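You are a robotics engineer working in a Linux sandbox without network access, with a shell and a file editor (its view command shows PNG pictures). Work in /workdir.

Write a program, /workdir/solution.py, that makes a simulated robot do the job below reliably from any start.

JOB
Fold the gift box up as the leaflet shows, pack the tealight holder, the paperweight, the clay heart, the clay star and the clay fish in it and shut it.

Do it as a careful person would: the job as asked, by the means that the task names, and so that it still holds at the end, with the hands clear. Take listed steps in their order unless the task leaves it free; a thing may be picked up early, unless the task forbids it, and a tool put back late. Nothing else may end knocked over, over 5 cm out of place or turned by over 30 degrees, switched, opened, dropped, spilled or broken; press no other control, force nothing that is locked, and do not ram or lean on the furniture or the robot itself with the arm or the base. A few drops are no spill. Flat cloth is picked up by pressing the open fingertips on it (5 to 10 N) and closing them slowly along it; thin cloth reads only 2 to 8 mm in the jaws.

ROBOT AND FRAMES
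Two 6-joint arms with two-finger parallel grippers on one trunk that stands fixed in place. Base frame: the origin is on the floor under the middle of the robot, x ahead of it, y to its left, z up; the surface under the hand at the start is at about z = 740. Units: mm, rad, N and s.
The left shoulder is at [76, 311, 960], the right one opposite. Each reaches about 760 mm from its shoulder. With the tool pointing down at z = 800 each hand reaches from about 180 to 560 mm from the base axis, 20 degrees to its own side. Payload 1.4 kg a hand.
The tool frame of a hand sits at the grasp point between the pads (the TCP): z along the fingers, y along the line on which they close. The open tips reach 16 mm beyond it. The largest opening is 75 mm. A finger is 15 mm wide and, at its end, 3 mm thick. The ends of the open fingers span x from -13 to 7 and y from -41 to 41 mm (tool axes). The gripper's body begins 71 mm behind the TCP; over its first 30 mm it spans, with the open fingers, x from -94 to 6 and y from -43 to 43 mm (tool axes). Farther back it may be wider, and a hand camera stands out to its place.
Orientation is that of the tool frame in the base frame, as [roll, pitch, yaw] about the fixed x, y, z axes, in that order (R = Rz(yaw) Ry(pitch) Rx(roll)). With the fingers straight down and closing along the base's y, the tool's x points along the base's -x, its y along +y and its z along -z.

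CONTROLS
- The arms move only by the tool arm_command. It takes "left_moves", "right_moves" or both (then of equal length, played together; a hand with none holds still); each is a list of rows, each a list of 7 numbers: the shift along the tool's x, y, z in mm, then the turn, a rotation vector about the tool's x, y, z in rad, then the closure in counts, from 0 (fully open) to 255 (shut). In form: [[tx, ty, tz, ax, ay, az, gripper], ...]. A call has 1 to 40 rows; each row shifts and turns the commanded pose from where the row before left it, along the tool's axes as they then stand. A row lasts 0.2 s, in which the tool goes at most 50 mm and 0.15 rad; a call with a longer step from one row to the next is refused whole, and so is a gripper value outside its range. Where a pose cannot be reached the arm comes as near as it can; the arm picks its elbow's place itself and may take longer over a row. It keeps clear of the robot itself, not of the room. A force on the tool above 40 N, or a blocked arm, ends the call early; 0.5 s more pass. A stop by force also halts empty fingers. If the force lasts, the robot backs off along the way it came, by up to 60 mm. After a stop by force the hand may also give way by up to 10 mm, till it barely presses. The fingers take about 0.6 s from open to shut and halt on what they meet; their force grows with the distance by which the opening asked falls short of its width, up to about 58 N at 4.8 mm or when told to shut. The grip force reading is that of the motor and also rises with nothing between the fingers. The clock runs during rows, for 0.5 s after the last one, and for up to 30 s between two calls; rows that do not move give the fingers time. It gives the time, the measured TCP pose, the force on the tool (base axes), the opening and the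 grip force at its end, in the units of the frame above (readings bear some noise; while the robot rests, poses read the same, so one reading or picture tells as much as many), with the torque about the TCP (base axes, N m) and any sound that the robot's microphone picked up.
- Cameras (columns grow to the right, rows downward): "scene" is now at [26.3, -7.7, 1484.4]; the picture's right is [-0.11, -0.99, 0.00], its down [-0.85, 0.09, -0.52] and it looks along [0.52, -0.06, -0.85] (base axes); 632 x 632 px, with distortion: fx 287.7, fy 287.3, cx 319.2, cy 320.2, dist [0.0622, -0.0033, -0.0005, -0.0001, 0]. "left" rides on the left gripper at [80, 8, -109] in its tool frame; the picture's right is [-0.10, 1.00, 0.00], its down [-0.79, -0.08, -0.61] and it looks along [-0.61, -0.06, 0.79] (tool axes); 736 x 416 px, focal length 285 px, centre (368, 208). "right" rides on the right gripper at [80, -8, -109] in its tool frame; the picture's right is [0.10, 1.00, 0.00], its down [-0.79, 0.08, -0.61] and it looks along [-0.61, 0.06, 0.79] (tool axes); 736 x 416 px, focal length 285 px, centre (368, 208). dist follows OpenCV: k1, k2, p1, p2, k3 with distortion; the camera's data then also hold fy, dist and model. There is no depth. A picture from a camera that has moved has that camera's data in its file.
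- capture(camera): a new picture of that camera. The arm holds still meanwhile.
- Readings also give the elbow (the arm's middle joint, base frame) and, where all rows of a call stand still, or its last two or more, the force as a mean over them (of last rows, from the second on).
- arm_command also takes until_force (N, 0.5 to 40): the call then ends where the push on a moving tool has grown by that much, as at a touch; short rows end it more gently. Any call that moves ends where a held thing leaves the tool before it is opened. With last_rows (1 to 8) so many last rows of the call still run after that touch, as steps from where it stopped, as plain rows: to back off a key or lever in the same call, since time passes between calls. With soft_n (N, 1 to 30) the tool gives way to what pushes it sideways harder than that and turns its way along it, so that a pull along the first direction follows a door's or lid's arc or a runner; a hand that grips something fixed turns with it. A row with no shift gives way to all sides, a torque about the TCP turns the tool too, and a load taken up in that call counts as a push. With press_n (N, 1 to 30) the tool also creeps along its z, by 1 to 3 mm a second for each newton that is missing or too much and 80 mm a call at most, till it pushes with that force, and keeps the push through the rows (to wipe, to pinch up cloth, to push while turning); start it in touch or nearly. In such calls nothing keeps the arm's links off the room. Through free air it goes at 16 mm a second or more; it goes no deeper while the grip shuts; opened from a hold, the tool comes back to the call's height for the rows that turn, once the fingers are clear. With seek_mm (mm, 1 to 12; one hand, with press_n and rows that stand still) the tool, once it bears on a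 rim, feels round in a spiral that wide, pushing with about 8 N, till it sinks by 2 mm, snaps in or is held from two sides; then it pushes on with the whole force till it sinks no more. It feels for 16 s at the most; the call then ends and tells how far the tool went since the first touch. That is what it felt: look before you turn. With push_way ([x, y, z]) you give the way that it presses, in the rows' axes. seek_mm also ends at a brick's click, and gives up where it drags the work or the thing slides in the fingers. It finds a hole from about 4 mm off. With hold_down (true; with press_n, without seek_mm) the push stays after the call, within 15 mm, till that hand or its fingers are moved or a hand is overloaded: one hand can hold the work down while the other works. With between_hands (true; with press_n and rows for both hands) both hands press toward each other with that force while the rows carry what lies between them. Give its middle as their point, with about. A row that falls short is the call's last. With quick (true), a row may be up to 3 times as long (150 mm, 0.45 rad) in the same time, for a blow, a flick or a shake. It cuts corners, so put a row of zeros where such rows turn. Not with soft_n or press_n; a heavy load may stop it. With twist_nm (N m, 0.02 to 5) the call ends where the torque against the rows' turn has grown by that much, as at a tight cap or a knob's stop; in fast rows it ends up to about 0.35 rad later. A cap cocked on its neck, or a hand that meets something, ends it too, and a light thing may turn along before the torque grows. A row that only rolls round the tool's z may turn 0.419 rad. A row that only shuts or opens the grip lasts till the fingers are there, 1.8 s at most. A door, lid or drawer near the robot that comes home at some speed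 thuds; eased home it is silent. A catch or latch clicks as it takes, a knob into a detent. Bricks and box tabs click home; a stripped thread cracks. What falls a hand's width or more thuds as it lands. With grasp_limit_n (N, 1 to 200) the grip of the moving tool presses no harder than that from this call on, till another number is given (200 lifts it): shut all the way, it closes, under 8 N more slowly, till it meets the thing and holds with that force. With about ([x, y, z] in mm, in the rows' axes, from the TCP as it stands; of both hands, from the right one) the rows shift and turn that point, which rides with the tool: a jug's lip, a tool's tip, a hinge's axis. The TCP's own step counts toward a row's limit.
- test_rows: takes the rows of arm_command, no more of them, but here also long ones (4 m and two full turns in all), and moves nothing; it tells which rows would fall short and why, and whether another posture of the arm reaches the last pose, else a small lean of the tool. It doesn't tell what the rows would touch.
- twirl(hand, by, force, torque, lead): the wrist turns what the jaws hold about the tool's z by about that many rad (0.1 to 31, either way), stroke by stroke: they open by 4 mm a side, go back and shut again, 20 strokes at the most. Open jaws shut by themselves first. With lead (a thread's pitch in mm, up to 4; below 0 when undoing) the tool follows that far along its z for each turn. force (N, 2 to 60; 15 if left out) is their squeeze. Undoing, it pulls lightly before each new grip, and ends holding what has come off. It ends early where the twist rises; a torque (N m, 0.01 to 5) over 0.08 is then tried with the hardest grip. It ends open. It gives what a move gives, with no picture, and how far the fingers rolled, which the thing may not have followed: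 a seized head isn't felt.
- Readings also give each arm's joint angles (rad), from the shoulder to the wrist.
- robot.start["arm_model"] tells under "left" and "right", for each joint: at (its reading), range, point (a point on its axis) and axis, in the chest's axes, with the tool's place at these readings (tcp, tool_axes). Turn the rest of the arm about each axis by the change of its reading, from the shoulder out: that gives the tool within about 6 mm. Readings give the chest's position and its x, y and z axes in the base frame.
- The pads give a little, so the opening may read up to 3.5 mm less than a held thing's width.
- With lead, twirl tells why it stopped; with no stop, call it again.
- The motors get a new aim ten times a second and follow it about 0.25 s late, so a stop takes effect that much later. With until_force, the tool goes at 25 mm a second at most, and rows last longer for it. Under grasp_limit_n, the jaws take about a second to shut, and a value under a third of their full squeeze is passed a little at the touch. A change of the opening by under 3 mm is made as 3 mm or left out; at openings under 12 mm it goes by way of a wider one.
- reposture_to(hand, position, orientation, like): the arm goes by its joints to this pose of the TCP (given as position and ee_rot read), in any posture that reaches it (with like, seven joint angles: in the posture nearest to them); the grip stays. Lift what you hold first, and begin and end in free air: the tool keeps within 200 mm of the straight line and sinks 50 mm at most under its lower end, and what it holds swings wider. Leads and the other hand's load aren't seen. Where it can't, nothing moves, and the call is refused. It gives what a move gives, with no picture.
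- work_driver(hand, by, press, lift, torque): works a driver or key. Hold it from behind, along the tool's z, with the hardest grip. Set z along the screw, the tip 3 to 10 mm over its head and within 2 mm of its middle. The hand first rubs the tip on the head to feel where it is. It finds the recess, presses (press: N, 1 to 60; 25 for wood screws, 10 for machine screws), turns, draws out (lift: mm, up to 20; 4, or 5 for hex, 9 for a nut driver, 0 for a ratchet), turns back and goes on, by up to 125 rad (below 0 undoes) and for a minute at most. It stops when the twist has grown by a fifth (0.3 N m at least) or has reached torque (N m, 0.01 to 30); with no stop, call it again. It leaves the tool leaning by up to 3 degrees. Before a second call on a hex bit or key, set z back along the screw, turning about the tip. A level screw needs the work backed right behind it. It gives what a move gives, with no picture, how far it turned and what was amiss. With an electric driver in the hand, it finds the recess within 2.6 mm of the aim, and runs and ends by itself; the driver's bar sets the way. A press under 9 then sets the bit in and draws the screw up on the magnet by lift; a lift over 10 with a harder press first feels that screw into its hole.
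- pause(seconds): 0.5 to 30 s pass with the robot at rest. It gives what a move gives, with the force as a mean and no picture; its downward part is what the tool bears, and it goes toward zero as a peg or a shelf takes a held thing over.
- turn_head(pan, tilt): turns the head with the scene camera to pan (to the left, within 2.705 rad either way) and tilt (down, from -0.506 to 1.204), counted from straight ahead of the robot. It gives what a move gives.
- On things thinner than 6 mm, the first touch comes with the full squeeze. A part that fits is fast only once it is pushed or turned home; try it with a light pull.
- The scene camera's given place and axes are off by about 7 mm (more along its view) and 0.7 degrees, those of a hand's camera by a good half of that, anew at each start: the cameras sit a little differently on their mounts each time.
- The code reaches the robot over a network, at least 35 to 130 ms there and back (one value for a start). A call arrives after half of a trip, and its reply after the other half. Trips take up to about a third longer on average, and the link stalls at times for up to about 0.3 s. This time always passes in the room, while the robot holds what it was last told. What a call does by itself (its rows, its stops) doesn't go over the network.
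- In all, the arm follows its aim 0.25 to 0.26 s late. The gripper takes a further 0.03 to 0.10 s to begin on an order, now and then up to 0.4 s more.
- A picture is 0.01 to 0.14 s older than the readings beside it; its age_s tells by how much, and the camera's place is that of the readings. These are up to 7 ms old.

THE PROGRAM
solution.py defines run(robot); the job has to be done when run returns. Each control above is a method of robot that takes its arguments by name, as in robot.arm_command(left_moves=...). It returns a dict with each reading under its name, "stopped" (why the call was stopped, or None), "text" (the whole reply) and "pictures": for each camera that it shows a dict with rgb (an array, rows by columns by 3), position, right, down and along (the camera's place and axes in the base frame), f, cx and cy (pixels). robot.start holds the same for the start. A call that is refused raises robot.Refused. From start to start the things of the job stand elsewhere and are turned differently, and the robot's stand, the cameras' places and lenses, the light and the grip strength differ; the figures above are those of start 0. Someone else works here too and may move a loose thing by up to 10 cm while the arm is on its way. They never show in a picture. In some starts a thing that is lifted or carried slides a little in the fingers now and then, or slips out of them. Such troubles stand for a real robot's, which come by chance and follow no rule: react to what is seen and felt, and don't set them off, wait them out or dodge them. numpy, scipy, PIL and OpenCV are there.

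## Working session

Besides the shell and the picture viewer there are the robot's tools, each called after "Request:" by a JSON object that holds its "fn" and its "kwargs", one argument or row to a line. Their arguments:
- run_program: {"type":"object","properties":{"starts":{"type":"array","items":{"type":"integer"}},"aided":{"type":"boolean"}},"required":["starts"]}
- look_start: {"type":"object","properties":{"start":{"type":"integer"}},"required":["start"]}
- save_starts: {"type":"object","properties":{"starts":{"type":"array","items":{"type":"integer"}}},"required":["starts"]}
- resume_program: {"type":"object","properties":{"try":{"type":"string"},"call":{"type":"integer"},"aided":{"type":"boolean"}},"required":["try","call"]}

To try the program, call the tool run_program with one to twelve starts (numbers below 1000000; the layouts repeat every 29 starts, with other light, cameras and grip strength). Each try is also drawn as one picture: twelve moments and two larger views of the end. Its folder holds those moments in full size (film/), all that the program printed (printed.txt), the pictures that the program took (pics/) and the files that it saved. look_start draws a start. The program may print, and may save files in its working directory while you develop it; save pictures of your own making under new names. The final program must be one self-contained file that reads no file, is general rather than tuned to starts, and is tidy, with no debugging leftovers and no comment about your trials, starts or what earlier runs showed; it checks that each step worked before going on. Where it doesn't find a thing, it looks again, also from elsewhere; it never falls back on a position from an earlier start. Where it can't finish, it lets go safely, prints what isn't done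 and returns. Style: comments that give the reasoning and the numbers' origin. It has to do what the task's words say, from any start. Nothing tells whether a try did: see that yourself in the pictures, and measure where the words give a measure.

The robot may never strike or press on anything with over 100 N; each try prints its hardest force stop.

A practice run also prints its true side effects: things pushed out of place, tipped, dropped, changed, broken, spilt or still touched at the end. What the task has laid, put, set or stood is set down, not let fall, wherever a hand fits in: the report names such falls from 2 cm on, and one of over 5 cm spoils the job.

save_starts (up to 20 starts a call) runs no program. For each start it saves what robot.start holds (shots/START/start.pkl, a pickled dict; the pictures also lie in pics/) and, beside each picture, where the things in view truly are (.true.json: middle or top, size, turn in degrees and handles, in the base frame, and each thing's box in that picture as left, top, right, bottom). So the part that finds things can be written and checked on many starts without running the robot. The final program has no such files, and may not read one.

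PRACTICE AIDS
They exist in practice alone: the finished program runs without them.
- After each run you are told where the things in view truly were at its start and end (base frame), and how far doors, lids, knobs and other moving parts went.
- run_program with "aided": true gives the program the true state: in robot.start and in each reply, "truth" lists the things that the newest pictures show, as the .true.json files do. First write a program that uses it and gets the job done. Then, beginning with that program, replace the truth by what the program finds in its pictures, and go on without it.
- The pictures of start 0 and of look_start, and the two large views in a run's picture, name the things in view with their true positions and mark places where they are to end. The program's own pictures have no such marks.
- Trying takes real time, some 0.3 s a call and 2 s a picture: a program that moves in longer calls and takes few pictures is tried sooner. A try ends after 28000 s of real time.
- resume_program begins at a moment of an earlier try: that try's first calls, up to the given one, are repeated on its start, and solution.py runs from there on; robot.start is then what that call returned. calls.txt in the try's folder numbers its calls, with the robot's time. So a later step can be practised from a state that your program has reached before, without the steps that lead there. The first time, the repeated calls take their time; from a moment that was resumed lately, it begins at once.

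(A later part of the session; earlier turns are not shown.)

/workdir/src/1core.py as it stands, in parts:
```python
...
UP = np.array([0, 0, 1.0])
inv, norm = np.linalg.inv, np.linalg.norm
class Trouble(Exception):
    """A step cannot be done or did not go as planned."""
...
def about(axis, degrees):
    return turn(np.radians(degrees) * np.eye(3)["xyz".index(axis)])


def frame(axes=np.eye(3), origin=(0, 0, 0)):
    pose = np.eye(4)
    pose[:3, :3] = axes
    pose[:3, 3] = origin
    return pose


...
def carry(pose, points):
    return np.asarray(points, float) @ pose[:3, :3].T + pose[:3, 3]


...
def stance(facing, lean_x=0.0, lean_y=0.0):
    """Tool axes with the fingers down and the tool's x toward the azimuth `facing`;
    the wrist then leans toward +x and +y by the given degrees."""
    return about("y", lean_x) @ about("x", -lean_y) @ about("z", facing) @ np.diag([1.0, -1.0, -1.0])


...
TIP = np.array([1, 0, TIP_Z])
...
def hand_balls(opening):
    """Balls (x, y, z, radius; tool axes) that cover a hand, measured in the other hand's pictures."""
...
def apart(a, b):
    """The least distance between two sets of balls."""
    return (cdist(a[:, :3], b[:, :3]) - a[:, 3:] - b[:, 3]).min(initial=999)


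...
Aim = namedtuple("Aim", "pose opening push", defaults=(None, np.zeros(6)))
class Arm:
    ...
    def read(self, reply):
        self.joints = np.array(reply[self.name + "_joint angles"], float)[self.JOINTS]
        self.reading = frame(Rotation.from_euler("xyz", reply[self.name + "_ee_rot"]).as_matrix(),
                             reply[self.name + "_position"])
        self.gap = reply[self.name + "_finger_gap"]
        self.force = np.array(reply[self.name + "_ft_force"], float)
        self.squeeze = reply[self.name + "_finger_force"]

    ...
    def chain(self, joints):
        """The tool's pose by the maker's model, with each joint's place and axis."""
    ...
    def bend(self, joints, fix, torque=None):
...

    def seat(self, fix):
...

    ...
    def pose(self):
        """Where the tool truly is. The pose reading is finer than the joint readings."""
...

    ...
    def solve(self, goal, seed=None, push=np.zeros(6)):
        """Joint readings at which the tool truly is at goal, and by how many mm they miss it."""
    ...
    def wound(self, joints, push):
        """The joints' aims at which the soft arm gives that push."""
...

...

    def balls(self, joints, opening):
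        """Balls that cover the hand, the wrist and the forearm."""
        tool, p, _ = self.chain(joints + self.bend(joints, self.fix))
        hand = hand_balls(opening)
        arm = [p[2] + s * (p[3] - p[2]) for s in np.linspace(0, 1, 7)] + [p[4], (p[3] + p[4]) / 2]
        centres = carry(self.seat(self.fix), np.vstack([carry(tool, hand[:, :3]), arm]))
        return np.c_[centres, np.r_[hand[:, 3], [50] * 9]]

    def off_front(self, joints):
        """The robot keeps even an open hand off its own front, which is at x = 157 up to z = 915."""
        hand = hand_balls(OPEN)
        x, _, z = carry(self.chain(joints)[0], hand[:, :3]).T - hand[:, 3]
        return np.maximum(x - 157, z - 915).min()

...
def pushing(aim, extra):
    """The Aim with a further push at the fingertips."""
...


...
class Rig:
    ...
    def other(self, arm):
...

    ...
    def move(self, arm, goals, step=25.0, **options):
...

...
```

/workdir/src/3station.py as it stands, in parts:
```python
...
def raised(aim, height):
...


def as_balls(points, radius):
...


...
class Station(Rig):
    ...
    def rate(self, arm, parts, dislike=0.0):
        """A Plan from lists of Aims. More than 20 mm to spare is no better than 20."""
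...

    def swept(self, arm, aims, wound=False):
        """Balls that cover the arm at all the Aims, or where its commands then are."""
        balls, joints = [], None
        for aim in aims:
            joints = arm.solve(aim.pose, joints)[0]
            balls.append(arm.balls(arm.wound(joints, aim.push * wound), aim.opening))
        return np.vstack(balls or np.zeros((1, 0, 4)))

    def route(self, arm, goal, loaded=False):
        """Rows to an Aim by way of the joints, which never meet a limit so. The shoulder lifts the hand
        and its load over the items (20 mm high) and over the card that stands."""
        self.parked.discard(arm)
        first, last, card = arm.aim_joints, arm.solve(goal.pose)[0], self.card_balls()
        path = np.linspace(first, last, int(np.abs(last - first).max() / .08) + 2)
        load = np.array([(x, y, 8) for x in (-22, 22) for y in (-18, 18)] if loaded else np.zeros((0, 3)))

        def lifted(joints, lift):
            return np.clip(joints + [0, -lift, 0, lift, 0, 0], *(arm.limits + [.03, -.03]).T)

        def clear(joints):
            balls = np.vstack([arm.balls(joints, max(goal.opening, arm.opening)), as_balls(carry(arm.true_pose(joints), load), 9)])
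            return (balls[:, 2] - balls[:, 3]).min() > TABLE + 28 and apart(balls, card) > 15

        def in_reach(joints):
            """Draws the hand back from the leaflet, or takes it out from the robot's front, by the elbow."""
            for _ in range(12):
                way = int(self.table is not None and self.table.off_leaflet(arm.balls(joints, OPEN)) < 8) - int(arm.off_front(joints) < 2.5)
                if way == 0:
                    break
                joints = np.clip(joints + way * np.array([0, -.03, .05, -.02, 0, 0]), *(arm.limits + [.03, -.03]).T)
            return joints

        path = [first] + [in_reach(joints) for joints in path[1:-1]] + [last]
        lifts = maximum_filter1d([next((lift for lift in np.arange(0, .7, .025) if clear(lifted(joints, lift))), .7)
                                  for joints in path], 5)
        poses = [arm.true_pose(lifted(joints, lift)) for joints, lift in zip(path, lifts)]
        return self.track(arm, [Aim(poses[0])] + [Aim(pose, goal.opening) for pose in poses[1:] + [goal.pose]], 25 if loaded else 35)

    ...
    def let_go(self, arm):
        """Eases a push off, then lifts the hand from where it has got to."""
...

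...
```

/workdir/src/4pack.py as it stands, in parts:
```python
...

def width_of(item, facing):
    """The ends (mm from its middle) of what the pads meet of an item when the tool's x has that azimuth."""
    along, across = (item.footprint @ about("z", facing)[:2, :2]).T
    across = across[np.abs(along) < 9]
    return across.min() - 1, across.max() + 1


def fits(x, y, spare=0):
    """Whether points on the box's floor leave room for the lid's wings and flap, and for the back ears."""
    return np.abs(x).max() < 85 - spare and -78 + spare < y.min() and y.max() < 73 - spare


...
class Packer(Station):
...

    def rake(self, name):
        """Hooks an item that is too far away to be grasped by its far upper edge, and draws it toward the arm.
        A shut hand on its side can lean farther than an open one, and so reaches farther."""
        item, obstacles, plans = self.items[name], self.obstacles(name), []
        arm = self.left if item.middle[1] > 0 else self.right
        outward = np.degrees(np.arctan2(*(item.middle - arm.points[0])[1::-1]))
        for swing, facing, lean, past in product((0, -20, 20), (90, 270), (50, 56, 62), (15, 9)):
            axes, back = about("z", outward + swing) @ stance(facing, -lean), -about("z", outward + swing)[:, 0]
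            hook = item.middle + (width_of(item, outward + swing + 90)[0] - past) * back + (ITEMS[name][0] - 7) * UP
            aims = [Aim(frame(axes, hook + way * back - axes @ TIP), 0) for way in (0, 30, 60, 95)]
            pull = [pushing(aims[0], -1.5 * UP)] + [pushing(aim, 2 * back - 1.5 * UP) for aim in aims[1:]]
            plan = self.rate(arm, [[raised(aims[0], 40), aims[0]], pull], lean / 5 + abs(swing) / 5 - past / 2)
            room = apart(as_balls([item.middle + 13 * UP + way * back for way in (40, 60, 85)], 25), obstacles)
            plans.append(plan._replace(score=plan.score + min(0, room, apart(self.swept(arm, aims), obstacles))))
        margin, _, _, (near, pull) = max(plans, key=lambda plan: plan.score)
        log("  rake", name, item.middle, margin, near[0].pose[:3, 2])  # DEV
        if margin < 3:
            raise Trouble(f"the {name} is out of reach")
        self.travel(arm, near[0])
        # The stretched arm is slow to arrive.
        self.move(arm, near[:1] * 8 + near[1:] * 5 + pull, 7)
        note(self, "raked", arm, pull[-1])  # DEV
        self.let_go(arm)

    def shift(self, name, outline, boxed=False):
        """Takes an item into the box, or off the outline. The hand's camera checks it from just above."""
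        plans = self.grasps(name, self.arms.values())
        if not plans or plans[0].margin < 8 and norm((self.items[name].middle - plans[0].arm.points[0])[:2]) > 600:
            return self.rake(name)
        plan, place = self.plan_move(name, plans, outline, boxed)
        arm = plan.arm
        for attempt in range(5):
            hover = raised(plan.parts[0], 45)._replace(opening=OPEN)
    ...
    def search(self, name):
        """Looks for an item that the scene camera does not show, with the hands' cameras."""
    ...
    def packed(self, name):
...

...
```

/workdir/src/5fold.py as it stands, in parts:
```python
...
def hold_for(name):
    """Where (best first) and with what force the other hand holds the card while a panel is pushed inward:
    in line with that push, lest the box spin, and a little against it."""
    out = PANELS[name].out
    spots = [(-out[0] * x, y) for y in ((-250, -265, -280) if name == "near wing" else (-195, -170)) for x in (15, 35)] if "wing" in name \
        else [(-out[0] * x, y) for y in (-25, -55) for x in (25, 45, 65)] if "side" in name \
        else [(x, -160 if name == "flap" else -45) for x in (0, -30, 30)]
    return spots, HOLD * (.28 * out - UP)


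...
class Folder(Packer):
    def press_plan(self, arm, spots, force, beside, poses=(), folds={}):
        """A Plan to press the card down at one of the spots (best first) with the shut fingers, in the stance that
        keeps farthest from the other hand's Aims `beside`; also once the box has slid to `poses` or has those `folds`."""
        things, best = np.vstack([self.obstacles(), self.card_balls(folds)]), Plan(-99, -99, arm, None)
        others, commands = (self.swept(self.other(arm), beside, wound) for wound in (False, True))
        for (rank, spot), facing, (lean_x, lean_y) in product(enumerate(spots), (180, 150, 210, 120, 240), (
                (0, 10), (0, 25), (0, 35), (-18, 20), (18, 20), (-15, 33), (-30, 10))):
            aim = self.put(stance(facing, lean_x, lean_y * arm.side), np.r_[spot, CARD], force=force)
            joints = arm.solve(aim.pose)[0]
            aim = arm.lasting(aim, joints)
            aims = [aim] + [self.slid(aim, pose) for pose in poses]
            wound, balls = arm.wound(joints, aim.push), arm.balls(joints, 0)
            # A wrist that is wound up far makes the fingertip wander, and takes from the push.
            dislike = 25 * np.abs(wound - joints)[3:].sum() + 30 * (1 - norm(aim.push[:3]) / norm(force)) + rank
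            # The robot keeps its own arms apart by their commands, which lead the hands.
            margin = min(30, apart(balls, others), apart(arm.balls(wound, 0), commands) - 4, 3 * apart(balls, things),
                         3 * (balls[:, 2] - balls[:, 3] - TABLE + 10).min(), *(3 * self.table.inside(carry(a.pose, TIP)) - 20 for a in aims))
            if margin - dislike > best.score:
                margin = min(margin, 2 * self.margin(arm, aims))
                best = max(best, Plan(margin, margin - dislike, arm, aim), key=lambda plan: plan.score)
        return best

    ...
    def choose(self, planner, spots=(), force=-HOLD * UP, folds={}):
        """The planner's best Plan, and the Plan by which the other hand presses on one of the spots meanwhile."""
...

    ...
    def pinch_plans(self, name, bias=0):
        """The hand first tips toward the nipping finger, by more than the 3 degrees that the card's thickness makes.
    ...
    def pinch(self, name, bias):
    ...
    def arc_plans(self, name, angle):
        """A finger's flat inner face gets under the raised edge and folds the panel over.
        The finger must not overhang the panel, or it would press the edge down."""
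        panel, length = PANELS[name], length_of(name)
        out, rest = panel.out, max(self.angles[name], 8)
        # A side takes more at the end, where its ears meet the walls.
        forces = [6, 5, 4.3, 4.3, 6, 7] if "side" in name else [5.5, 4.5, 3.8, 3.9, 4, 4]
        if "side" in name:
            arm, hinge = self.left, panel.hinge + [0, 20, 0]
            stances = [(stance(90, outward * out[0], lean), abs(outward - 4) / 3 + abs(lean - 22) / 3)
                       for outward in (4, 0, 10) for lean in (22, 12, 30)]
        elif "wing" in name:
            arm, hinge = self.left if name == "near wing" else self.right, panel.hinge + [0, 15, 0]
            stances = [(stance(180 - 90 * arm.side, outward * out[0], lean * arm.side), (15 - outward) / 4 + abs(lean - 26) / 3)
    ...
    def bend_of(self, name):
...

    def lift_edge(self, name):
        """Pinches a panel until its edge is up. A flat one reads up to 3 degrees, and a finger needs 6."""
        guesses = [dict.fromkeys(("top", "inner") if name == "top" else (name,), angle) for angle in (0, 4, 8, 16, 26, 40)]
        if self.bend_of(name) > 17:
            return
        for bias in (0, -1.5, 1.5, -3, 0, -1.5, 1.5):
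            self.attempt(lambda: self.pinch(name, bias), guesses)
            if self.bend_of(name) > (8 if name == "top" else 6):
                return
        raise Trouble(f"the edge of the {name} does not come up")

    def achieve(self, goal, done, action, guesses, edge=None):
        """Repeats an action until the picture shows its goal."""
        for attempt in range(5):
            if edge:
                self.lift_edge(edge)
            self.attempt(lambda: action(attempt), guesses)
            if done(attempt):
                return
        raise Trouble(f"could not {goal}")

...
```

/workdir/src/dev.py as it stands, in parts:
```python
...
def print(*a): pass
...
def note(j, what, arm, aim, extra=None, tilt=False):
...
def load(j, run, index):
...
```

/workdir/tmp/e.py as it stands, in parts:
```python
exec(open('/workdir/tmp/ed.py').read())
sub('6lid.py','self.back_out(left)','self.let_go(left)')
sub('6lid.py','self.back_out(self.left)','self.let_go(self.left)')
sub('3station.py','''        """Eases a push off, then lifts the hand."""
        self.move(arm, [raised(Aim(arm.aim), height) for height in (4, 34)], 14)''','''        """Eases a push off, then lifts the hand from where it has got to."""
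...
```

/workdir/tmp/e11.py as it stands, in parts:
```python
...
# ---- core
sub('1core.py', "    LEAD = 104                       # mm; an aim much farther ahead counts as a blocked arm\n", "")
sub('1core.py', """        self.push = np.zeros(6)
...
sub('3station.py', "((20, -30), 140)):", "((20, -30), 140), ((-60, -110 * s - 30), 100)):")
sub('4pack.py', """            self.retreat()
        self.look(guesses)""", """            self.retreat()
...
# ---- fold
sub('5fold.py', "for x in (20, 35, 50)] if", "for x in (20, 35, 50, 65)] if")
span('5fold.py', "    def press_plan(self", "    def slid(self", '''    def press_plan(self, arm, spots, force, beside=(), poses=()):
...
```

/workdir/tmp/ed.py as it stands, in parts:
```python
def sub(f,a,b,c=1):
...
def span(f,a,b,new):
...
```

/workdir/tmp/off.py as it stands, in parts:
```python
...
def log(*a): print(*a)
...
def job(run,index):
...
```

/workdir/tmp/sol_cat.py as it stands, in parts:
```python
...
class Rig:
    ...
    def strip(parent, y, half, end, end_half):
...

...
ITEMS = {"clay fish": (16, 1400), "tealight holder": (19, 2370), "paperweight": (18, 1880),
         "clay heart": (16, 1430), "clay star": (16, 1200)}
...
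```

```bash
cd /workdir; for s in 321 325 327 332 333; do echo "--- $s"; awk '/^== 13/,/^== 14/' runs/084_start$s/out.txt | grep -v -E "follow|lead|^==|hold " | cut -c1-150; done; echo; awk '/^== 19/,/^== 20/' runs/084_start328/out.txt | cut -c1-170
```

```text
--- 321
  plan left 20.2 17.0 [ 0.1 -0.5 -0.8] (30, array([  34.8, -280. ,    2.7]))
    met l miss [-1.6 -2.2 -2.2]  gap 54.0 0.4 tilt [-0.4  0.7 -0.2] err [-0.3 -0.3] -0.3  
 look 927 box [398.   22.3] -1.3 err [-0.2 -0.3] -0.3 fit 0.000 nw=10(8.0) 
  plan left 20.1 19.0 [ 0.2 -0.5 -0.8] (30, array([  14.9, -250. ,    2.7]))
    dwelt l miss [ 47.1  -1.  -10.5]  gap 57.0 4.2  err [-0.2 -0.3] -0.3  
 look 969 box [398.9  22.5] -1.5 err [-0.3 -0.1] 0.5 fit 0.000 nw=16(14.8) 
  plan left 20.2 17.0 [ 0.1 -0.5 -0.8] (30, array([  34.8, -280. ,    2.7]))
    met l miss [-3.9 -1.1 -2.6]  gap 54.0 0.4 tilt [-0.4  1.2 -0.2] err [-0.3 -0.1] 0.5  
 look 1016 box [399.3  22.6] -1.6 err [ 0.2 -0. ] 0.4 fit 0.000 nw=19(18.0) 
  plan left 20.4 19.0 [ 0.2 -0.5 -0.8] (30, array([  14.9, -250. ,    2.7]))
    dwelt l miss [-0.4  0.9 -0.7]  gap 33.5 0.4  err [ 0.2 -0. ] 0.4  
 look 1067 box [399.3  22.6] -1.5 err [0.2 0. ] 0.5 fit 0.000 nw=92(95.1) 
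--- 325
  plan left 17.1 14.1 [ 0.1 -0.5 -0.8] (30, array([  34.8, -280. ,    2.7]))
    met l miss [-1.8 -0.8 -2.1]  gap 53.6 0.4 tilt [-0.2  0.7 -0.3] err [ 0.2 -0.5] 0.9  
 look 905 box [381.4  14.3] -1.3 err [ 0.4 -0.5] 0.7 fit 0.000 nw=9(7.9) 
  plan left 26.5 17.5 [ 0.1 -0.5 -0.9] (30, array([  14.8, -250. ,    2.7]))
    dwelt l miss [  3.  -12.    9.3]  gap 34.0 0.6  err [ 0.4 -0.5] 0.7  
 look 944 box [381.7  14.4] -1.3 err [ 0.8 -0.4] 0.7 fit 0.000 nw=10(8.9) 
  plan left 16.8 13.8 [ 0.1 -0.5 -0.8] (30, array([  34.8, -280. ,    2.7]))
    met l miss [-3.3 -1.6 -2.5]  gap 54.0 0.5 tilt [-0.3  1.1 -0.2] err [ 0.8 -0.4] 0.7  
 look 991 box [381.9  14.5] -1.4 err [ 1.  -0.3] 0.6 fit 0.000 nw=14(13.7) 
  plan left 26.5 17.5 [ 0.1 -0.5 -0.9] (30, array([  14.8, -250. ,    2.7]))
    dwelt l miss [ 6.9 -4.7  2.8]  gap 34.2 2.4  err [-0.  -0.3] 0.6  
 look 1044 box [382.1  14.5] -1.4 err [ 0.2 -0.3] 0.6 fit 0.000 nw=90(91.9) 
--- 327
  plan left 10.8 7.2 [ 0.1 -0.4 -0.9] (29, array([  14.9, -265. ,    2.7]))
    met l miss [-2.3 -2.7 -0.3]  gap 53.8 0.2 tilt [-0.3  1.1 -0.1] err [ 0.3 -0. ] 0.9  
 look 910 box [385.2  19.3] -1.3 err [0.5 0.1] 0.7 fit 0.000 nw=5(2.9) 
  plan left 7.9 5.8 [ 0.1 -0.3 -0.9] (30, array([  34.8, -280. ,    2.7]))
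    met l miss [-2.8 -1.2 -0.5]  gap 53.8 0.5 tilt [-0.2  1.  -0.1] err [0.5 0.1] 0.7  
    waited l miss [-7.3 -0.6  3. ]  gap 49.2 6.8 tilt [-0.5  2.9 -0.4] nw=23.6   
 look 957 box [385.5  19.4] -1.4 err [-0.2  0.2] 0.6 fit 0.000 nw=9(8.1) 
  plan left 19.2 16.4 [ 0.1 -0.4 -0.9] (30, array([  14.8, -265. ,    2.7]))
    dwelt l miss [ 5.9 -8.2  2. ]  gap 34.4 1.8  err [-0.2  0.2] 0.6  
 look 1012 box [386.2  19.6] -1.5 err [0.5 0.4] 0.5 fit 0.000 nw=86(88.2) 
  plan left 19.7 16.9 [ 0.1 -0.4 -0.9] (30, array([  34.9, -280. ,    2.7]))
    dwelt l miss [0.4 0.5 0.1]  gap 33.4 0.1  err [-0.5 -0.6] 0.5  
 look 1062 box [386.9  20. ] -1.8 err [ 0.2 -0.2] 0.2 fit 0.000 nw=91(94.6) 
--- 332
  plan left 21.9 17.0 [ 0.1 -0.5 -0.8] (30, array([  34.8, -280. ,    2.7]))
    met l miss [-2.  -1.2 -1.6]  gap 54.2 0.5 tilt [-0.2  0.5 -0.2] err [-0.6  0. ] -0.2  
 look 979 box [391.7  20.5] -0.3 err [-0.6  0. ] -0.3 fit 0.000 nw=8(7.4) 
  plan left 21.9 19.0 [ 0.2 -0.5 -0.8] (30, array([  19.8, -247.7,    4.3]))
    dwelt l miss [ 47.9  -2.  -10.2]  gap 56.8 4.7  err [-0.6  0. ] -0.3  
 look 1020 box [392.6  20.5] -0.4 err [ 0.2 -0. ] -0.4 fit 0.000 nw=13(14.1) 
  plan left 21.8 17.0 [ 0.1 -0.5 -0.8] (30, array([  34.9, -280. ,    2.7]))
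    met l miss [-4.4 -2.  -1.8]  gap 54.0 0.6 tilt [-0.4  1.1 -0.3] err [ 0.2 -0. ] -0.4  
 look 1066 box [392.6  20.7] -0.5 err [-0.8  0.2] -0.5 fit 0.000 nw=18(17.0) 
  plan left 21.9 19.0 [ 0.2 -0.5 -0.8] (30, array([  19.8, -247.7,    4.3]))
    dwelt l miss [18.8 -6.5 -1.6]  gap 34.5 3.5  err [-0.8  0.2] -0.5  
 look 1123 box [392.7  20.8] -0.5 err [-0.6  0.3] -0.5 fit 0.000 nw=58(59.5) 
  plan left 22.0 19.0 [ 0.2 -0.5 -0.8] (30, array([  19.8, -247.7,    4.3]))
    dwelt l miss [-1.9  3.2 -2.7]  gap 33.8 0.0  err [-0.6  0.3] -0.5  
 look 1179 box [392.8  20.8] -0.4 err [-0.6  0.3] -0.4 fit 0.000 nw=91(94.3) 
--- 333
  plan left -32.0 14.9 [ 0.1 -0.5 -0.8]
    slid r miss [-6.5  1.2 -0.4] x [3.2 3.1 0. ] gap 0.0 44.1  fw=97.2   
    slid l miss [-2.6 -3.9  0.9] x [3.5 1.8 0. ] gap 0.0 44.4    
 look 1072 box [433.2  40.5] 1.6 err [-0.8 -0.8] 0.6 fit 0.000 
  plan left 19.0 14.9 [ 0.1 -0.5 -0.8] (30, array([  14.8, -265. ,    2.7]))
    met l miss [-3.  -4.6  5.1]  gap 54.5 2.4 tilt [-1.3  1.  -0.2] err [-0.8 -0.8] 0.6  
 look 1113 box [433.2  40.5] 1.7 err [-0.9 -0.8] 0.7 fit 0.000 nw=26(11.1) 
  plan left 36.2 19.0 [ 0.2 -0.5 -0.8] (30, array([  19.8, -247.7,    4.3]))
    dwelt l miss [ 7.4 -8.4  2.3]  gap 34.6 2.7  err [-0.9 -0.8] 0.7  
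 look 1164 box [433.4  40.5] 1.8 err [-0.7 -0.9] 0.8 fit 0.000 nw=85(87.5) 
  plan left 36.1 19.0 [ 0.2 -0.5 -0.8] (30, array([  14.9, -250. ,    2.7]))
    dwelt l miss [ 2.1  2.2 -0.9]  gap 34.6 0.0  err [-0.7 -0.9] 0.8  
 look 1212 box [433.1  40.6] 1.6 err [-1.  -0.8] 0.6 fit 0.000 nw=90(93.5) 

== 19 pack the clay star (call 447, 1270 s, real 1562, near 349)
  item clay star left [682.4 236.9 740. ] [-2.1  2.4  0. ] 1.45 49 31 [ 0.7 -0.2 -0.7] err [-2.5  5.1]
  held 32.3 15.9 [ 1.1  0.6 -0.4]
TROUBLE the jaws did not get the clay star
 look 1308 box [379.7  10.9] -2.1 err [-0.2  0. ] -0.1 fit 0.000 
  item clay star left [693.2 233.6 740. ] [-2.1  1.5  0. ] 1.48 51 26 [ 0.7 -0.2 -0.7] err [-3.6  4.7]
    hover l miss [ 2.7 -1.8  6.4]  gap 69.1 0.0    
  held 32.3 16.8 [ 0.3  0.2 -2. ]
TROUBLE the jaws did not get the clay star
 look 1347 box [379.7  10.8] -2.1 err [-0.2  0. ] -0.1 fit 0.000 
  item clay star left [705.2 231.7 740. ] [-1.5  2.   0. ] 1.49 52 20 [ 0.7 -0.2 -0.7] err [-2.7  4.9]
  held 51.0 15.7 [-0.8 -0.2 -1.7]
  down 51.0 [ 3.6 -0.6 -1.3]
 look 1388 box [379.3  10.8] -2.0 err [-0.6 -0. ] -0.0 fit 0.000 
== 20 shut the box (call 479, 1388 s, real 1711, near 338)
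```

```bash
cd /workdir; cat > dev/arcs <<'EOF'
#!/usr/bin/env python
import sys, glob, re
res={}
for run in sys.argv[1:]:
  for d in sorted(glob.glob(f'/workdir/runs/{run}*')):
    step=None; seq=[]; kind=None
    for l in open(d+'/out.txt'):
        m=re.match(r'== (\d+) ',l)
        if m: step=int(m[1]); kind=None
        if l.startswith('    met'): kind='p'
        if l.startswith('    follow'): kind='A'
        if l.startswith(' look') and step in (5,6,12,13,14):
            m=re.search(r' (ns|fs|fw|nw|flap)=(-?\d+)\((-?[\d.]*)\)',l)
            if m: res.setdefault(m[1],{}).setdefault(d[-3:],[]).append(f"{kind}{m[2]}"+(f"({float(m[3]):.0f})" if m[3] and abs(float(m[3])-int(m[2]))>3.5 else ''))
            kind=None
for k,v in res.items():
    print(k, ' | '.join(' '.join(s) for s in v.values()))
EOF
chmod +x dev/arcs; dev/arcs 080 084; for d in runs/084*; do awk '/^== 11/,/^== 12/' $d/out.txt | grep ' look' | sed -E 's/.*fit [0-9.]+ //; s/front=|top=|inner=//g; s/\([^)]*\)//g; s/no:.*//' | tr '\n' '|'; awk '/^== 11/,/^== 12/' $d/out.txt | grep -c opened; done
```

```text
ns p-0 p4 p37 A85 | p-1 p3 p14 A83 | p-1 p-0 p2 p30 A84 | p9 A84 | p7 A85 | p8 A82 | p7 A84 | p3 p8 A84 | p1 p7 A84 | p8 A83 | p26 A81 | p9 A84 | p9 A83 | p8 A81 | p10 A81 | p8 A82 | p-0 p7 A84 | p8 A83 | p2 p8 A84 | p-3 p6 p-3 p38 A84 | p2 p1 p7 A85 | p9 A82 | p3 p11 A85
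fs p9 A84 | p7 A70 A84 | p10 A83 | p7 A84 | p9 A75 A84 | p8 A72 A85 | p8 A86 | p9 A85 | p7 A85 | p8 A77 | p7 A84 | p7 A84 | p8 A74 A85 | p7 A78 | p6 A87 | p7 A83 | p8 A84 | p6 A73 A84 | p8 A84 | p6 A83 | p8 A82 | p8 A84 | p8 A84
fw p4 p11 A95 | p6 p10 A92 | p10 A96 | p8 A90 | p10 A93 | p6 A96 | p8 A96 | p8 A97 | p8 A96 | p10 A93 | p9 A91 | p7 A94 | p7 A95 | p8 A93 | p7 A94 | p9 A95 | p8 A91 | p6 A92 | p7 A96 | p8 A96 | p-1 p6 A96 | p8 A96 | p7 A97
nw p40(12) A35(14) A40(20) A92 | p5 p9 A89 | p23(15) A88 | p8 A16 p19 A89 | p18(13) A90 | p9 A89(93) | p25(13) A89 | p19(12) A90 | p18(13) A89 | p9 A10 p13 A87 | p17(13) A90 | p13 A89(93) | p10 A16 p19 A92 | p9 A10 p14 A90 | p11 A89 | p5 p9 A86 A91(95) | p28(12) A30(18) A94 | p9 A90 | p8 A13 p18 A58 A91 | p26(11) A85 A90 | p26(14) A92 | p9 A87 | p11 A18 A89
flap p10 A55 | p9 A54 | p8 A54 | p9 A55 | p10 A58 | p8 A54 | p9 A57 | p8 A53 | p10 A52 | p10 A52 | p11 A60 | p7 A54 | p8 A57 | p9 A52 | p7 A54 | p6 A54 | p10 A55 | p8 A55 | p9 A51 | p10 A49 | p8 A57 | p8 A60 | p9 A53
8 6 |1 22 10 |3 79 7 |25 80 8 |89 81 82 |1
9 3 |3 26 8 |5 84 2 |24 78 12 |90 80 82 |1
10 3 |2 21 12 |4 82 4 |26 75 13 |89 79 82 |1
9 2 |3 22 12 |8 83 1 |27 77 11 |90 82 83 |1
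10 4 |1 24 10 |1 83 6 |26 69 38 |89 80 80 |1
3 5 |2 25 11 |2 83 5 |25 76 15 |90 79 81 |2
8 2 |2 22 12 |7 83 2 |25 79 10 |90 80 82 |1
9 5 |2 21 11 |2 84 4 |25 75 13 |89 80 80 |1
5 4 |2 29 6 |8 75 7 |24 78 12 |89 82 79 |1
10 5 |2 29 4 |5 82 1 |26 78 9 |90 77 83 |1
8 5 |1 24 11 |2 84 2 |26 77 10 |90 79 82 |1
8 3 |2 20 13 |3 85 4 |25 77 14 |89 78 82 |1
```

```bash
cd /workdir; cat > tmp/a1.py <<'EOF'
exec(open('tmp/off.py').read())
import glob,os
for d in sorted(glob.glob('runs/084*')):
  run=os.path.basename(d); out=[]
  for idx,name in ((12,'far wing'),(6,'far side')):
    j=job(run,idx)
    m,(plan,*holds)=j.choose(lambda: j.pinch_plans(name), *hold_for(name))
    if not holds: continue
    hold=holds[0]; aims=sum(plan.parts,[])
    def gap():
        q=hold.arm.solve(hold.parts.pose,None,hold.parts.push)[0]; w=hold.arm.wound(q,hold.parts.push)
        qs=[]; s=None
        for a in aims:
            s=plan.arm.solve(a.pose,s,a.push)[0]; qs.append((plan.arm.wound(s,a.push),a.opening))
        r=[]
        for nominal in (0,1):
            keep=[a.fix for a in j.arms.values()]
            if nominal:
                for a in j.arms.values(): a.fix=np.zeros(30)
            r.append(round(min(apart(hold.arm.balls(w,0),plan.arm.balls(q2,o)) for q2,o in qs)))
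            r.append(round(min(apart(hold.arm.balls(w,75),plan.arm.balls(q2,75)) for q2,o in qs)))
            for a,f in zip(j.arms.values(),keep): a.fix=f
        return r
    out.append((name,round(hold.margin),gap()))
  print(run,out)
EOF
python tmp/a1.py; grep -h "would meet" runs/08*/out.txt | cut -c1-250
```

```text
084_start320 [('far wing', 18, [26, 19, 21, 19]), ('far side', 30, [36, 30, 42, 35])]
084_start321 [('far wing', 18, [24, 3, 22, -1]), ('far side', 30, [37, 15, 35, 14])]
084_start325 [('far wing', 18, [26, 6, 21, -1]), ('far side', 29, [58, 38, 61, 40])]
084_start326 [('far wing', 18, [32, 14, 33, 15]), ('far side', 30, [36, 14, 41, 21])]
084_start327 [('far wing', 17, [22, 1, 18, -9]), ('far side', 30, [52, 28, 43, 21])]
084_start328 [('far wing', 18, [25, 9, 20, 5]), ('far side', 29, [63, 42, 61, 37])]
084_start330 [('far wing', 20, [21, 5, 27, 7]), ('far side', 30, [51, 27, 51, 28])]
084_start332 [('far wing', 18, [27, 6, 31, 9]), ('far side', 30, [46, 22, 47, 26])]
084_start333 [('far wing', 14, [19, -1, 17, -8])]
084_start334 [('far wing', 18, [20, 16, 11, 9])]
084_start336 [('far wing', 18, [31, 13, 30, 21]), ('far side', 30, [35, 11, 37, 17])]
084_start337 [('far wing', 14, [20, 0, 9, -19]), ('far side', 30, [79, 67, 75, 55])]
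  !! 948.4 None ['right hand out of reach, approached as far as the arm can: row 4 (row 4: the arm would meet the other arm; short by 4.0 mm and 0.0 rad)']
  !! 996.1 stopped in row 36 (right hand): the arm was blocked (hand on something outside); the commanded pose is now the measured one ['right hand out of reach, approached as far as the arm can: row 35 (row 35: the arm would meet the other arm; shor
  !! 998.5 None ['left hand out of reach, approached as far as the arm can: row 9 (row 9: the arm would meet the other arm; short by 10.0 mm and 0.0 rad)']
```

```bash
cd /workdir; cat > tmp/e1.py <<'EOF'
exec(open('/workdir/tmp/ed.py').read())
span('1core.py','    def balls(self, joints, opening):','    def off_front','''    def balls(self, joints, opening, push=None):
        """Balls that cover the hand, the wrist and the forearm. With a push, they lie where the robot
        reckons the arm to be when it keeps its arms apart: by the maker's model, at the joints' aims."""
        fix = self.fix if push is None else 0 * self.fix
        tool, p, _ = self.chain(joints + self.bend(joints, fix) if push is None else self.wound(joints, push))
        hand = hand_balls(opening)
        arm = [p[2] + s * (p[3] - p[2]) for s in np.linspace(0, 1, 7)] + [p[4], (p[3] + p[4]) / 2]
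        centres = carry(self.seat(fix), np.vstack([carry(tool, hand[:, :3]), arm]))
        return np.c_[centres, np.r_[hand[:, 3], [50] * 9]]

''')
span('3station.py','    def swept(self','    def route','''    def swept(self, arm, aims, commanded=False):
        """Balls that cover the arm at all the Aims, or where its commands then are."""
        balls, joints = [], None
        for aim in aims:
            joints = arm.solve(aim.pose, joints)[0]
            balls.append(arm.balls(joints, aim.opening, aim.push if commanded else None))
        return np.vstack(balls or np.zeros((1, 0, 4)))

''')
sub('5fold.py','''(self.swept(self.other(arm), beside, wound) for wound in (False, True))''','''(self.swept(self.other(arm), beside, commanded) for commanded in (False, True))''')
sub('5fold.py','''apart(arm.balls(wound, 0), commands) - 4''','''apart(arm.balls(joints, 0, aim.push), commands) - 8''')
sub('5fold.py','''else (-195, -170)) for x in (15, 35)] if''','''else (-195, -170)) for x in (15, 35, 50)] if''')
sub('5fold.py','''        out, rest = panel.out, max(self.angles[name], 8)
''','''        # A low edge over the table's rim reads too high, and a finger that starts low finds a higher one as well.
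        out, rest = panel.out, self.angles[name] if self.angles[name] > 45 else np.clip(self.angles[name], 8, 13)
''')
span('5fold.py','    def lift_edge','    def achieve','''    def lift_edge(self, name):
        """Pinches a panel until its edge is up. A flat one reads up to 3 degrees, and a finger needs 6;
        more under the wall top and the near wing, where it has to lean."""
        guesses = [dict.fromkeys(("top", "inner") if name == "top" else (name,), angle) for angle in (0, 4, 8, 16, 26, 40)]
        if self.bend_of(name) > 17:
            return
        for attempt, bias in enumerate((0, -1.5, 1.5, -3, 0, -1.5, 1.5)):
            self.attempt(lambda: self.pinch(name, bias), guesses)
            if self.bend_of(name) > {"top": 8, "near wing": max(12 - attempt, 8)}.get(name, 6):
                return
        raise Trouble(f"the edge of the {name} does not come up")

''')
span('4pack.py','def width_of','def fits','''def width_of(item, facing, aside=0):
    """The ends (mm from its middle) of what the pads meet of an item when the tool's x has that azimuth."""
    along, across = (item.footprint @ about("z", facing)[:2, :2]).T
    across = across[np.abs(along - np.clip(aside, along.min(), along.max())) < 9]
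    return across.min() - 1, across.max() + 1


''')
span('4pack.py','    def rake(self','    def shift','''    def rake_plans(self, name, past, aside):
        """Plans to hook an item by its far upper edge, `past` that edge and `aside` of its middle.
        A shut hand on its side can lean farther than an open one, and so reaches farther."""
        item, obstacles = self.items[name], self.obstacles(name)
        arm = self.left if item.middle[1] > 0 else self.right
        outward = np.degrees(np.arctan2(*(item.middle - arm.points[0])[1::-1]))
        for swing, facing, lean in product((0, -20, 20), (90, 270), (50, 56, 62, 66)):
            way = about("z", outward + swing)
            axes, back = way @ stance(facing, -lean), -way[:, 0]
            hook = item.middle + way @ [past - width_of(item, outward + swing + 90, aside)[0], aside, ITEMS[name][0] - 6]
            aims = [Aim(frame(axes, hook + far * back - axes @ TIP), 0) for far in (0, 30, 60, 95)]
            pull = [pushing(aims[0], -1.5 * UP)] + [pushing(aim, 2 * back - 1.5 * UP) for aim in aims[1:]]
            plan = self.rate(arm, [[raised(aims[0], 40), aims[0]], pull], lean / 5 + abs(swing) / 5)
            if plan.margin > 2:
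                room = apart(as_balls([item.middle + 13 * UP + far * back for far in (40, 60, 85)], 25), obstacles)
                yield plan._replace(score=plan.score + min(0, room, apart(self.swept(arm, aims), obstacles)))

    def rake(self, name):
        """Draws an item nearer that is too far away to be grasped. At the very end of the reach, a corner will do;
        from so far the pictures show an item some mm too large."""
        for past, asides in product((15, 9, 4, 0, -4), ((0,), (-10, 10), (-18, 18))):
            plans = [plan for aside in asides for plan in self.rake_plans(name, past, aside)]
            if plans:
                break
        else:
            raise Trouble(f"the {name} is out of reach")
        _, _, arm, (near, pull) = max(plans, key=lambda plan: plan.score)
        log("  rake", name, self.items[name].middle, past, asides, carry(near[1].pose, TIP), near[0].pose[:3, 2])  # DEV
        self.travel(arm, near[0])
        # The stretched arm is slow to arrive.
        self.move(arm, near[:1] * 8 + near[1:] * 5 + pull, 7)
        note(self, "raked", arm, pull[-1])  # DEV
        self.let_go(arm)

''')
EOF
python tmp/e1.py; cat > tmp/a2.py <<'EOF'
exec(open('tmp/off.py').read())
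import time
j=job('084_start334',15)
t=time.time()
def travel(*a): raise SystemExit(time.time()-t)
j.travel=travel
f=j.items['clay fish'].footprint
import matplotlib
EOF
sed -i '$d' tmp/a2.py; cat >> tmp/a2.py <<'EOF'
for x in np.arange(24,-25,-3): print(''.join('#' if (np.abs(f-[x,y]).max(1)<.8).any() else '.' for y in np.arange(39,-40,-1.5)))
j.rake('clay fish')
EOF
python tmp/a2.py; sed -i 's/hold.arm.balls(w,/hold.arm.balls(w,/' tmp/a1.py; python tmp/a1.py
```

```text
..............########...............................
.............##########..............................
.........########################....................
........###########################..................
......###############################................
......################################...............
......#####################################..........
.......#####################################.........
........##########################################...
........##########################################...
........##########################################...
..........######################################.....
............####################################.....
.................###############################.....
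..................##############################.....
.....................................................
.....................................................
  rake clay fish [780.3 238.3 740. ] 9 (-18, 18) [796.2 211.  750. ] [ 0.8 -0.4 -0.4]
084_start320 [('far wing', 19, [44, 24, 37, 26]), ('far side', 30, [36, 30, 42, 35])]
084_start321 [('far wing', 19, [29, 6, 28, 2]), ('far side', 29, [57, 37, 56, 37])]
084_start325 [('far wing', 17, [31, 9, 28, 4]), ('far side', 29, [58, 38, 61, 40])]
084_start326 [('far wing', 24, [36, 17, 38, 20]), ('far side', 30, [36, 14, 41, 21])]
084_start327 [('far wing', 19, [36, 12, 31, 4]), ('far side', 30, [52, 28, 43, 21])]
084_start328 [('far wing', 19, [37, 15, 32, 12]), ('far side', 29, [63, 42, 61, 37])]
084_start330 [('far wing', 17, [26, 2, 26, 0]), ('far side', 30, [51, 27, 51, 28])]
084_start332 [('far wing', 23, [33, 10, 37, 14]), ('far side', 30, [46, 22, 47, 26])]
084_start333 [('far wing', 14, [21, 5, 26, 5])]
084_start334 [('far wing', 19, [39, 32, 30, 26])]
084_start336 [('far wing', 18, [31, 13, 30, 21]), ('far side', 28, [35, 11, 37, 17])]
084_start337 [('far wing', 14, [34, 8, 22, -6]), ('far side', 30, [79, 67, 75, 55])]2.4421401023864746
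```

```bash
cd /workdir; python - <<'EOF'
import glob,re,numpy as np
for d in sorted(glob.glob('runs/08[04]*')):
    last=None; slid=False; step=0
    for l in open(d+'/out.txt'):
        if l.startswith('== '): step=l[3:6]
        if 'slid ' in l and 'miss' in l and 'follow' not in l: slid=True
        m=re.match(r' look \d+ box \[ *([-\d.]+) +([-\d.]+) *\] ([-\d.]+)',l)
        if m:
            p=np.array([float(x) for x in m.groups()])
            if last is not None and not slid and (np.linalg.norm((p-last)[:2])>9 or abs(p[2]-last[2])>3): print(d[-3:],step,'box',(p-last).round())
            last=p; slid=False
        m=re.match(r'  item (.*?) (left|right) \[[^]]*\] \[([^]]*)\]',l)
        if m and np.linalg.norm([float(x) for x in m[3].split()])>8: print(d[-3:],step,l[:90])
        if 'misfit' in l: print(d[-3:],step,l.strip())
EOF
grep -h -i -E "someone|moved" runs/084*/printed.txt runs/084*/calls.txt | head
```

```text
290 20  box [ 0. 12.  1.]
294 11  misfit 0.022
294 20  box [ 4. 17. -1.]
294 20  box [ 2. 23.  1.]
294 20  box [ 2. 21.  0.]
294 20  box [ 0. 17.  1.]
294 20  box [-0. 20.  1.]
295 20  box [-1. 38.  1.]
300 20  box [-2. 43.  1.]
302 18    item clay heart left [608. 282. 740.] [55.8 29.1  0. ] 1.09 47 24 [ 0.3 -0.  -1. ] err [
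302 20  box [-1. 31.  1.]
312 20  box [-1. 51.  3.]
317 20  box [-1. 13.  1.]
330 4 s   item tealight holder right [ 281.2 -361.3  740. ] [-56.7 -22.8   0. ] 0.79 44 30 [ 0.  0
```

```bash
cd /workdir; cat > tmp/a1.py <<'EOF'
exec(open('tmp/off.py').read())
import glob,os
for d in sorted(glob.glob('runs/08[04]*')):
  run=os.path.basename(d)
  if not os.path.exists(d+'/state_20.pkl'): continue
  out=[]
  for k in (20,21):
    if not os.path.exists(d+f'/state_{k}.pkl'): continue
    j=job(run,k)
    out.append({n[-4:]:(tuple(carry(inv(j.box),i.middle)[:2].round().astype(int).tolist()),)+(() if j.packed(n) else ('NOT',)) for n,i in j.items.items()})
  print(run[-3:],*out)
EOF
python tmp/a1.py | sed 's/,)/)/g'
```

```text
290 {'fish': ((0, -27)), 'lder': ((-49, -43)), 'ight': ((44, -44)), 'eart': ((-50, 31)), 'star': ((29, 23))} {}
293 {'fish': ((0, -38)), 'lder': ((-49, -42)), 'ight': ((45, -43)), 'eart': ((-49, 29)), 'star': ((50, 30))}
294 {'fish': ((0, -32)), 'lder': ((-48, -45)), 'ight': ((45, -43)), 'eart': ((-48, 32)), 'star': ((46, 30))}
295 {'fish': ((0, -30)), 'lder': ((-48, -43)), 'ight': ((42, -43)), 'eart': ((-49, 28)), 'star': ((49, 28))} {}
300 {'lder': ((-35, -19)), 'ight': ((50, -44)), 'eart': ((-48, 38)), 'star': ((53, 29))} {}
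302 {'fish': ((3, -42)), 'lder': ((-47, -42)), 'ight': ((50, -46)), 'eart': ((-54, 31)), 'star': ((49, 31))} {}
306 {'fish': ((-2, -30)), 'lder': ((-49, -43)), 'ight': ((45, -44)), 'eart': ((-24, 23)), 'star': ((49, 31))}
309 {'fish': ((-1, -31)), 'lder': ((-48, -43)), 'ight': ((44, -46)), 'eart': ((-51, 31)), 'star': ((45, 5))}
310 {'fish': ((0, -20)), 'lder': ((-47, -43)), 'ight': ((46, -45)), 'eart': ((-52, 34)), 'star': ((51, 33))}
312 {'fish': ((1, -31)), 'lder': ((-47, -45)), 'ight': ((44, -43)), 'eart': ((-48, 30)), 'star': ((49, 34))} {}
317 {'fish': ((-3, -26)), 'lder': ((-48, -44)), 'ight': ((44, -38)), 'eart': ((-49, 32)), 'star': ((49, 33))} {}
320 {'fish': ((2, -36)), 'lder': ((-49, -43)), 'ight': ((45, -44)), 'eart': ((-50, 33)), 'star': ((49, 33))} {}
321 {'fish': ((1, -29)), 'lder': ((-44, -37)), 'ight': ((50, -43)), 'eart': ((-51, 30)), 'star': ((49, 31))} {}
325 {'fish': ((-3, -35)), 'lder': ((-48, -44)), 'ight': ((44, -42)), 'eart': ((-52, 30)), 'star': ((43, 29))} {}
326 {'fish': ((3, -34)), 'lder': ((-48, -43)), 'ight': ((45, -43)), 'eart': ((-48, 30)), 'star': ((49, 32))} {}
327 {'fish': ((-5, -26)), 'lder': ((-51, -46)), 'ight': ((44, -45)), 'eart': ((-53, 35)), 'star': ((45, 32))} {}
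328 {'fish': ((-3, -29)), 'lder': ((-48, -44)), 'ight': ((45, -43)), 'eart': ((-52, 32)), 'star': ((46, 42))} {}
330 {'fish': ((0, -32)), 'lder': ((-47, -43)), 'ight': ((47, -43)), 'eart': ((-49, 31)), 'star': ((48, 34))} {}
332 {'fish': ((1, -32)), 'lder': ((-42, -13)), 'ight': ((50, -45)), 'eart': ((-46, 40)), 'star': ((51, 32))} {}
333 {'fish': ((1, -35)), 'lder': ((-48, -41)), 'ight': ((46, -42)), 'eart': ((-49, 31)), 'star': ((52, 33))} {}
336 {'fish': ((-5, -29)), 'lder': ((-47, -44)), 'ight': ((48, -46)), 'eart': ((-51, 29)), 'star': ((41, 29))} {}
337 {'fish': ((-2, -32)), 'lder': ((-49, -47)), 'ight': ((47, -47)), 'eart': ((-50, 33)), 'star': ((47, 32))} {}
```

```bash
cd /workdir; awk '/^== 15/,/^== 19/' runs/080_start300/out.txt | cut -c1-170; python - <<'EOF'
import pickle,cv2,numpy as np
L=pickle.load(open('runs/080_start300/log.pkl','rb'))
ims=[]
for cam,st,r in L:
    if cam=='scene' and 1090<r['time']<1370:
        t={x['name']:x for x in r['truth']}
        print(round(r['time']), t.get('clay fish',{}).get('centre'), t.get('tealight holder',{}).get('centre'))
        ims.append(cv2.resize(r['pictures']['scene']['rgb'][320:400,270:400],None,fx=3,fy=3,interpolation=cv2.INTER_CUBIC))
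while len(ims)%4: ims.append(ims[0]*0)
cv2.imwrite('tmp/m.png',np.vstack([np.hstack(ims[i:i+4]) for i in range(0,len(ims),4)])[...,::-1])
EOF
```

```text
== 15 pack the clay fish (call 387, 1069 s, real 1302, near 36)
  item clay fish left [454.6 432.1 740. ] [ 0.5 -1.1  0. ] 1.3 37 42 [ 0.  0. -1.] err [ 1.5 -1.8]
  held 33.2 18.7 [-0.7 -1.3 -2.3]
  down 33.2 [ 1.8 -1.8 -2.6]
 look 1101 box [393.5  18.2] 1.2 err [-0.7 -0.7] 0.2 fit 0.000 
== 16 pack the tealight holder (call 399, 1101 s, real 1340, near 334)
  rake tealight holder [ 759.6 -302.9  740. ] 15.60632793021086 [ 0.8 -0.3 -0.5]
    raked r miss [-4.1 -4.4 -3.7]  gap 0.0 38.4   
 look 1127 box [393.5  18.2] 1.2 err [-0.7 -0.7] 0.2 fit 0.000 
  item tealight holder right [ 670.8 -266.8  740. ] [-2.1  0.6  0. ] 1.05 56 19 [ 0.6  0.1 -0.8] err [-2.4 -1.7]
  held 53.5 19.5 [-2.3 -0.  -1.6]
  down 53.5 [ -6.6  -5.5 -16. ]
 look 1186 box [393.7  18.3] 1.1 err [-0.5 -0.6] 0.1 fit 0.002 
== 17 pack the paperweight (call 416, 1186 s, real 1478, near 321)
  item paperweight right [ 439.5 -489.1  740. ] [-0.2  0.2  0. ] 0.85 48 34 [ 0.  0. -1.] err [-3.6 -2. ]
  held 47.2 18.7 [-1.7 -0.5 -0.7]
  down 47.2 [ 1.3  1.2 -0.3]
 look 1226 box [393.6  18.3] 1.1 err [-0.5 -0.6] 0.1 fit 0.002 
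== 18 pack the clay heart (call 429, 1226 s, real 1540, near 371)
  item clay heart left [352.4 376.6 740. ] [-0.2 -1.8  0. ] 1.11 43 40 [ 0.  0. -1.] err [ 2.2 -0.3]
  held 41.6 17.6 [ 1.1 -1.4 -1.8]
  down 41.3 [ 1.6 -1.6 -5.4]
 look 1259 box [394.   18.3] 1.1 err [-0.1 -0.6] 0.1 fit 0.002 
== 19 pack the clay star (call 441, 1259 s, real 1594, near 373)Traceback (most recent call last):
  File "<stdin>", line 5, in <module>
KeyError: 'time'
```

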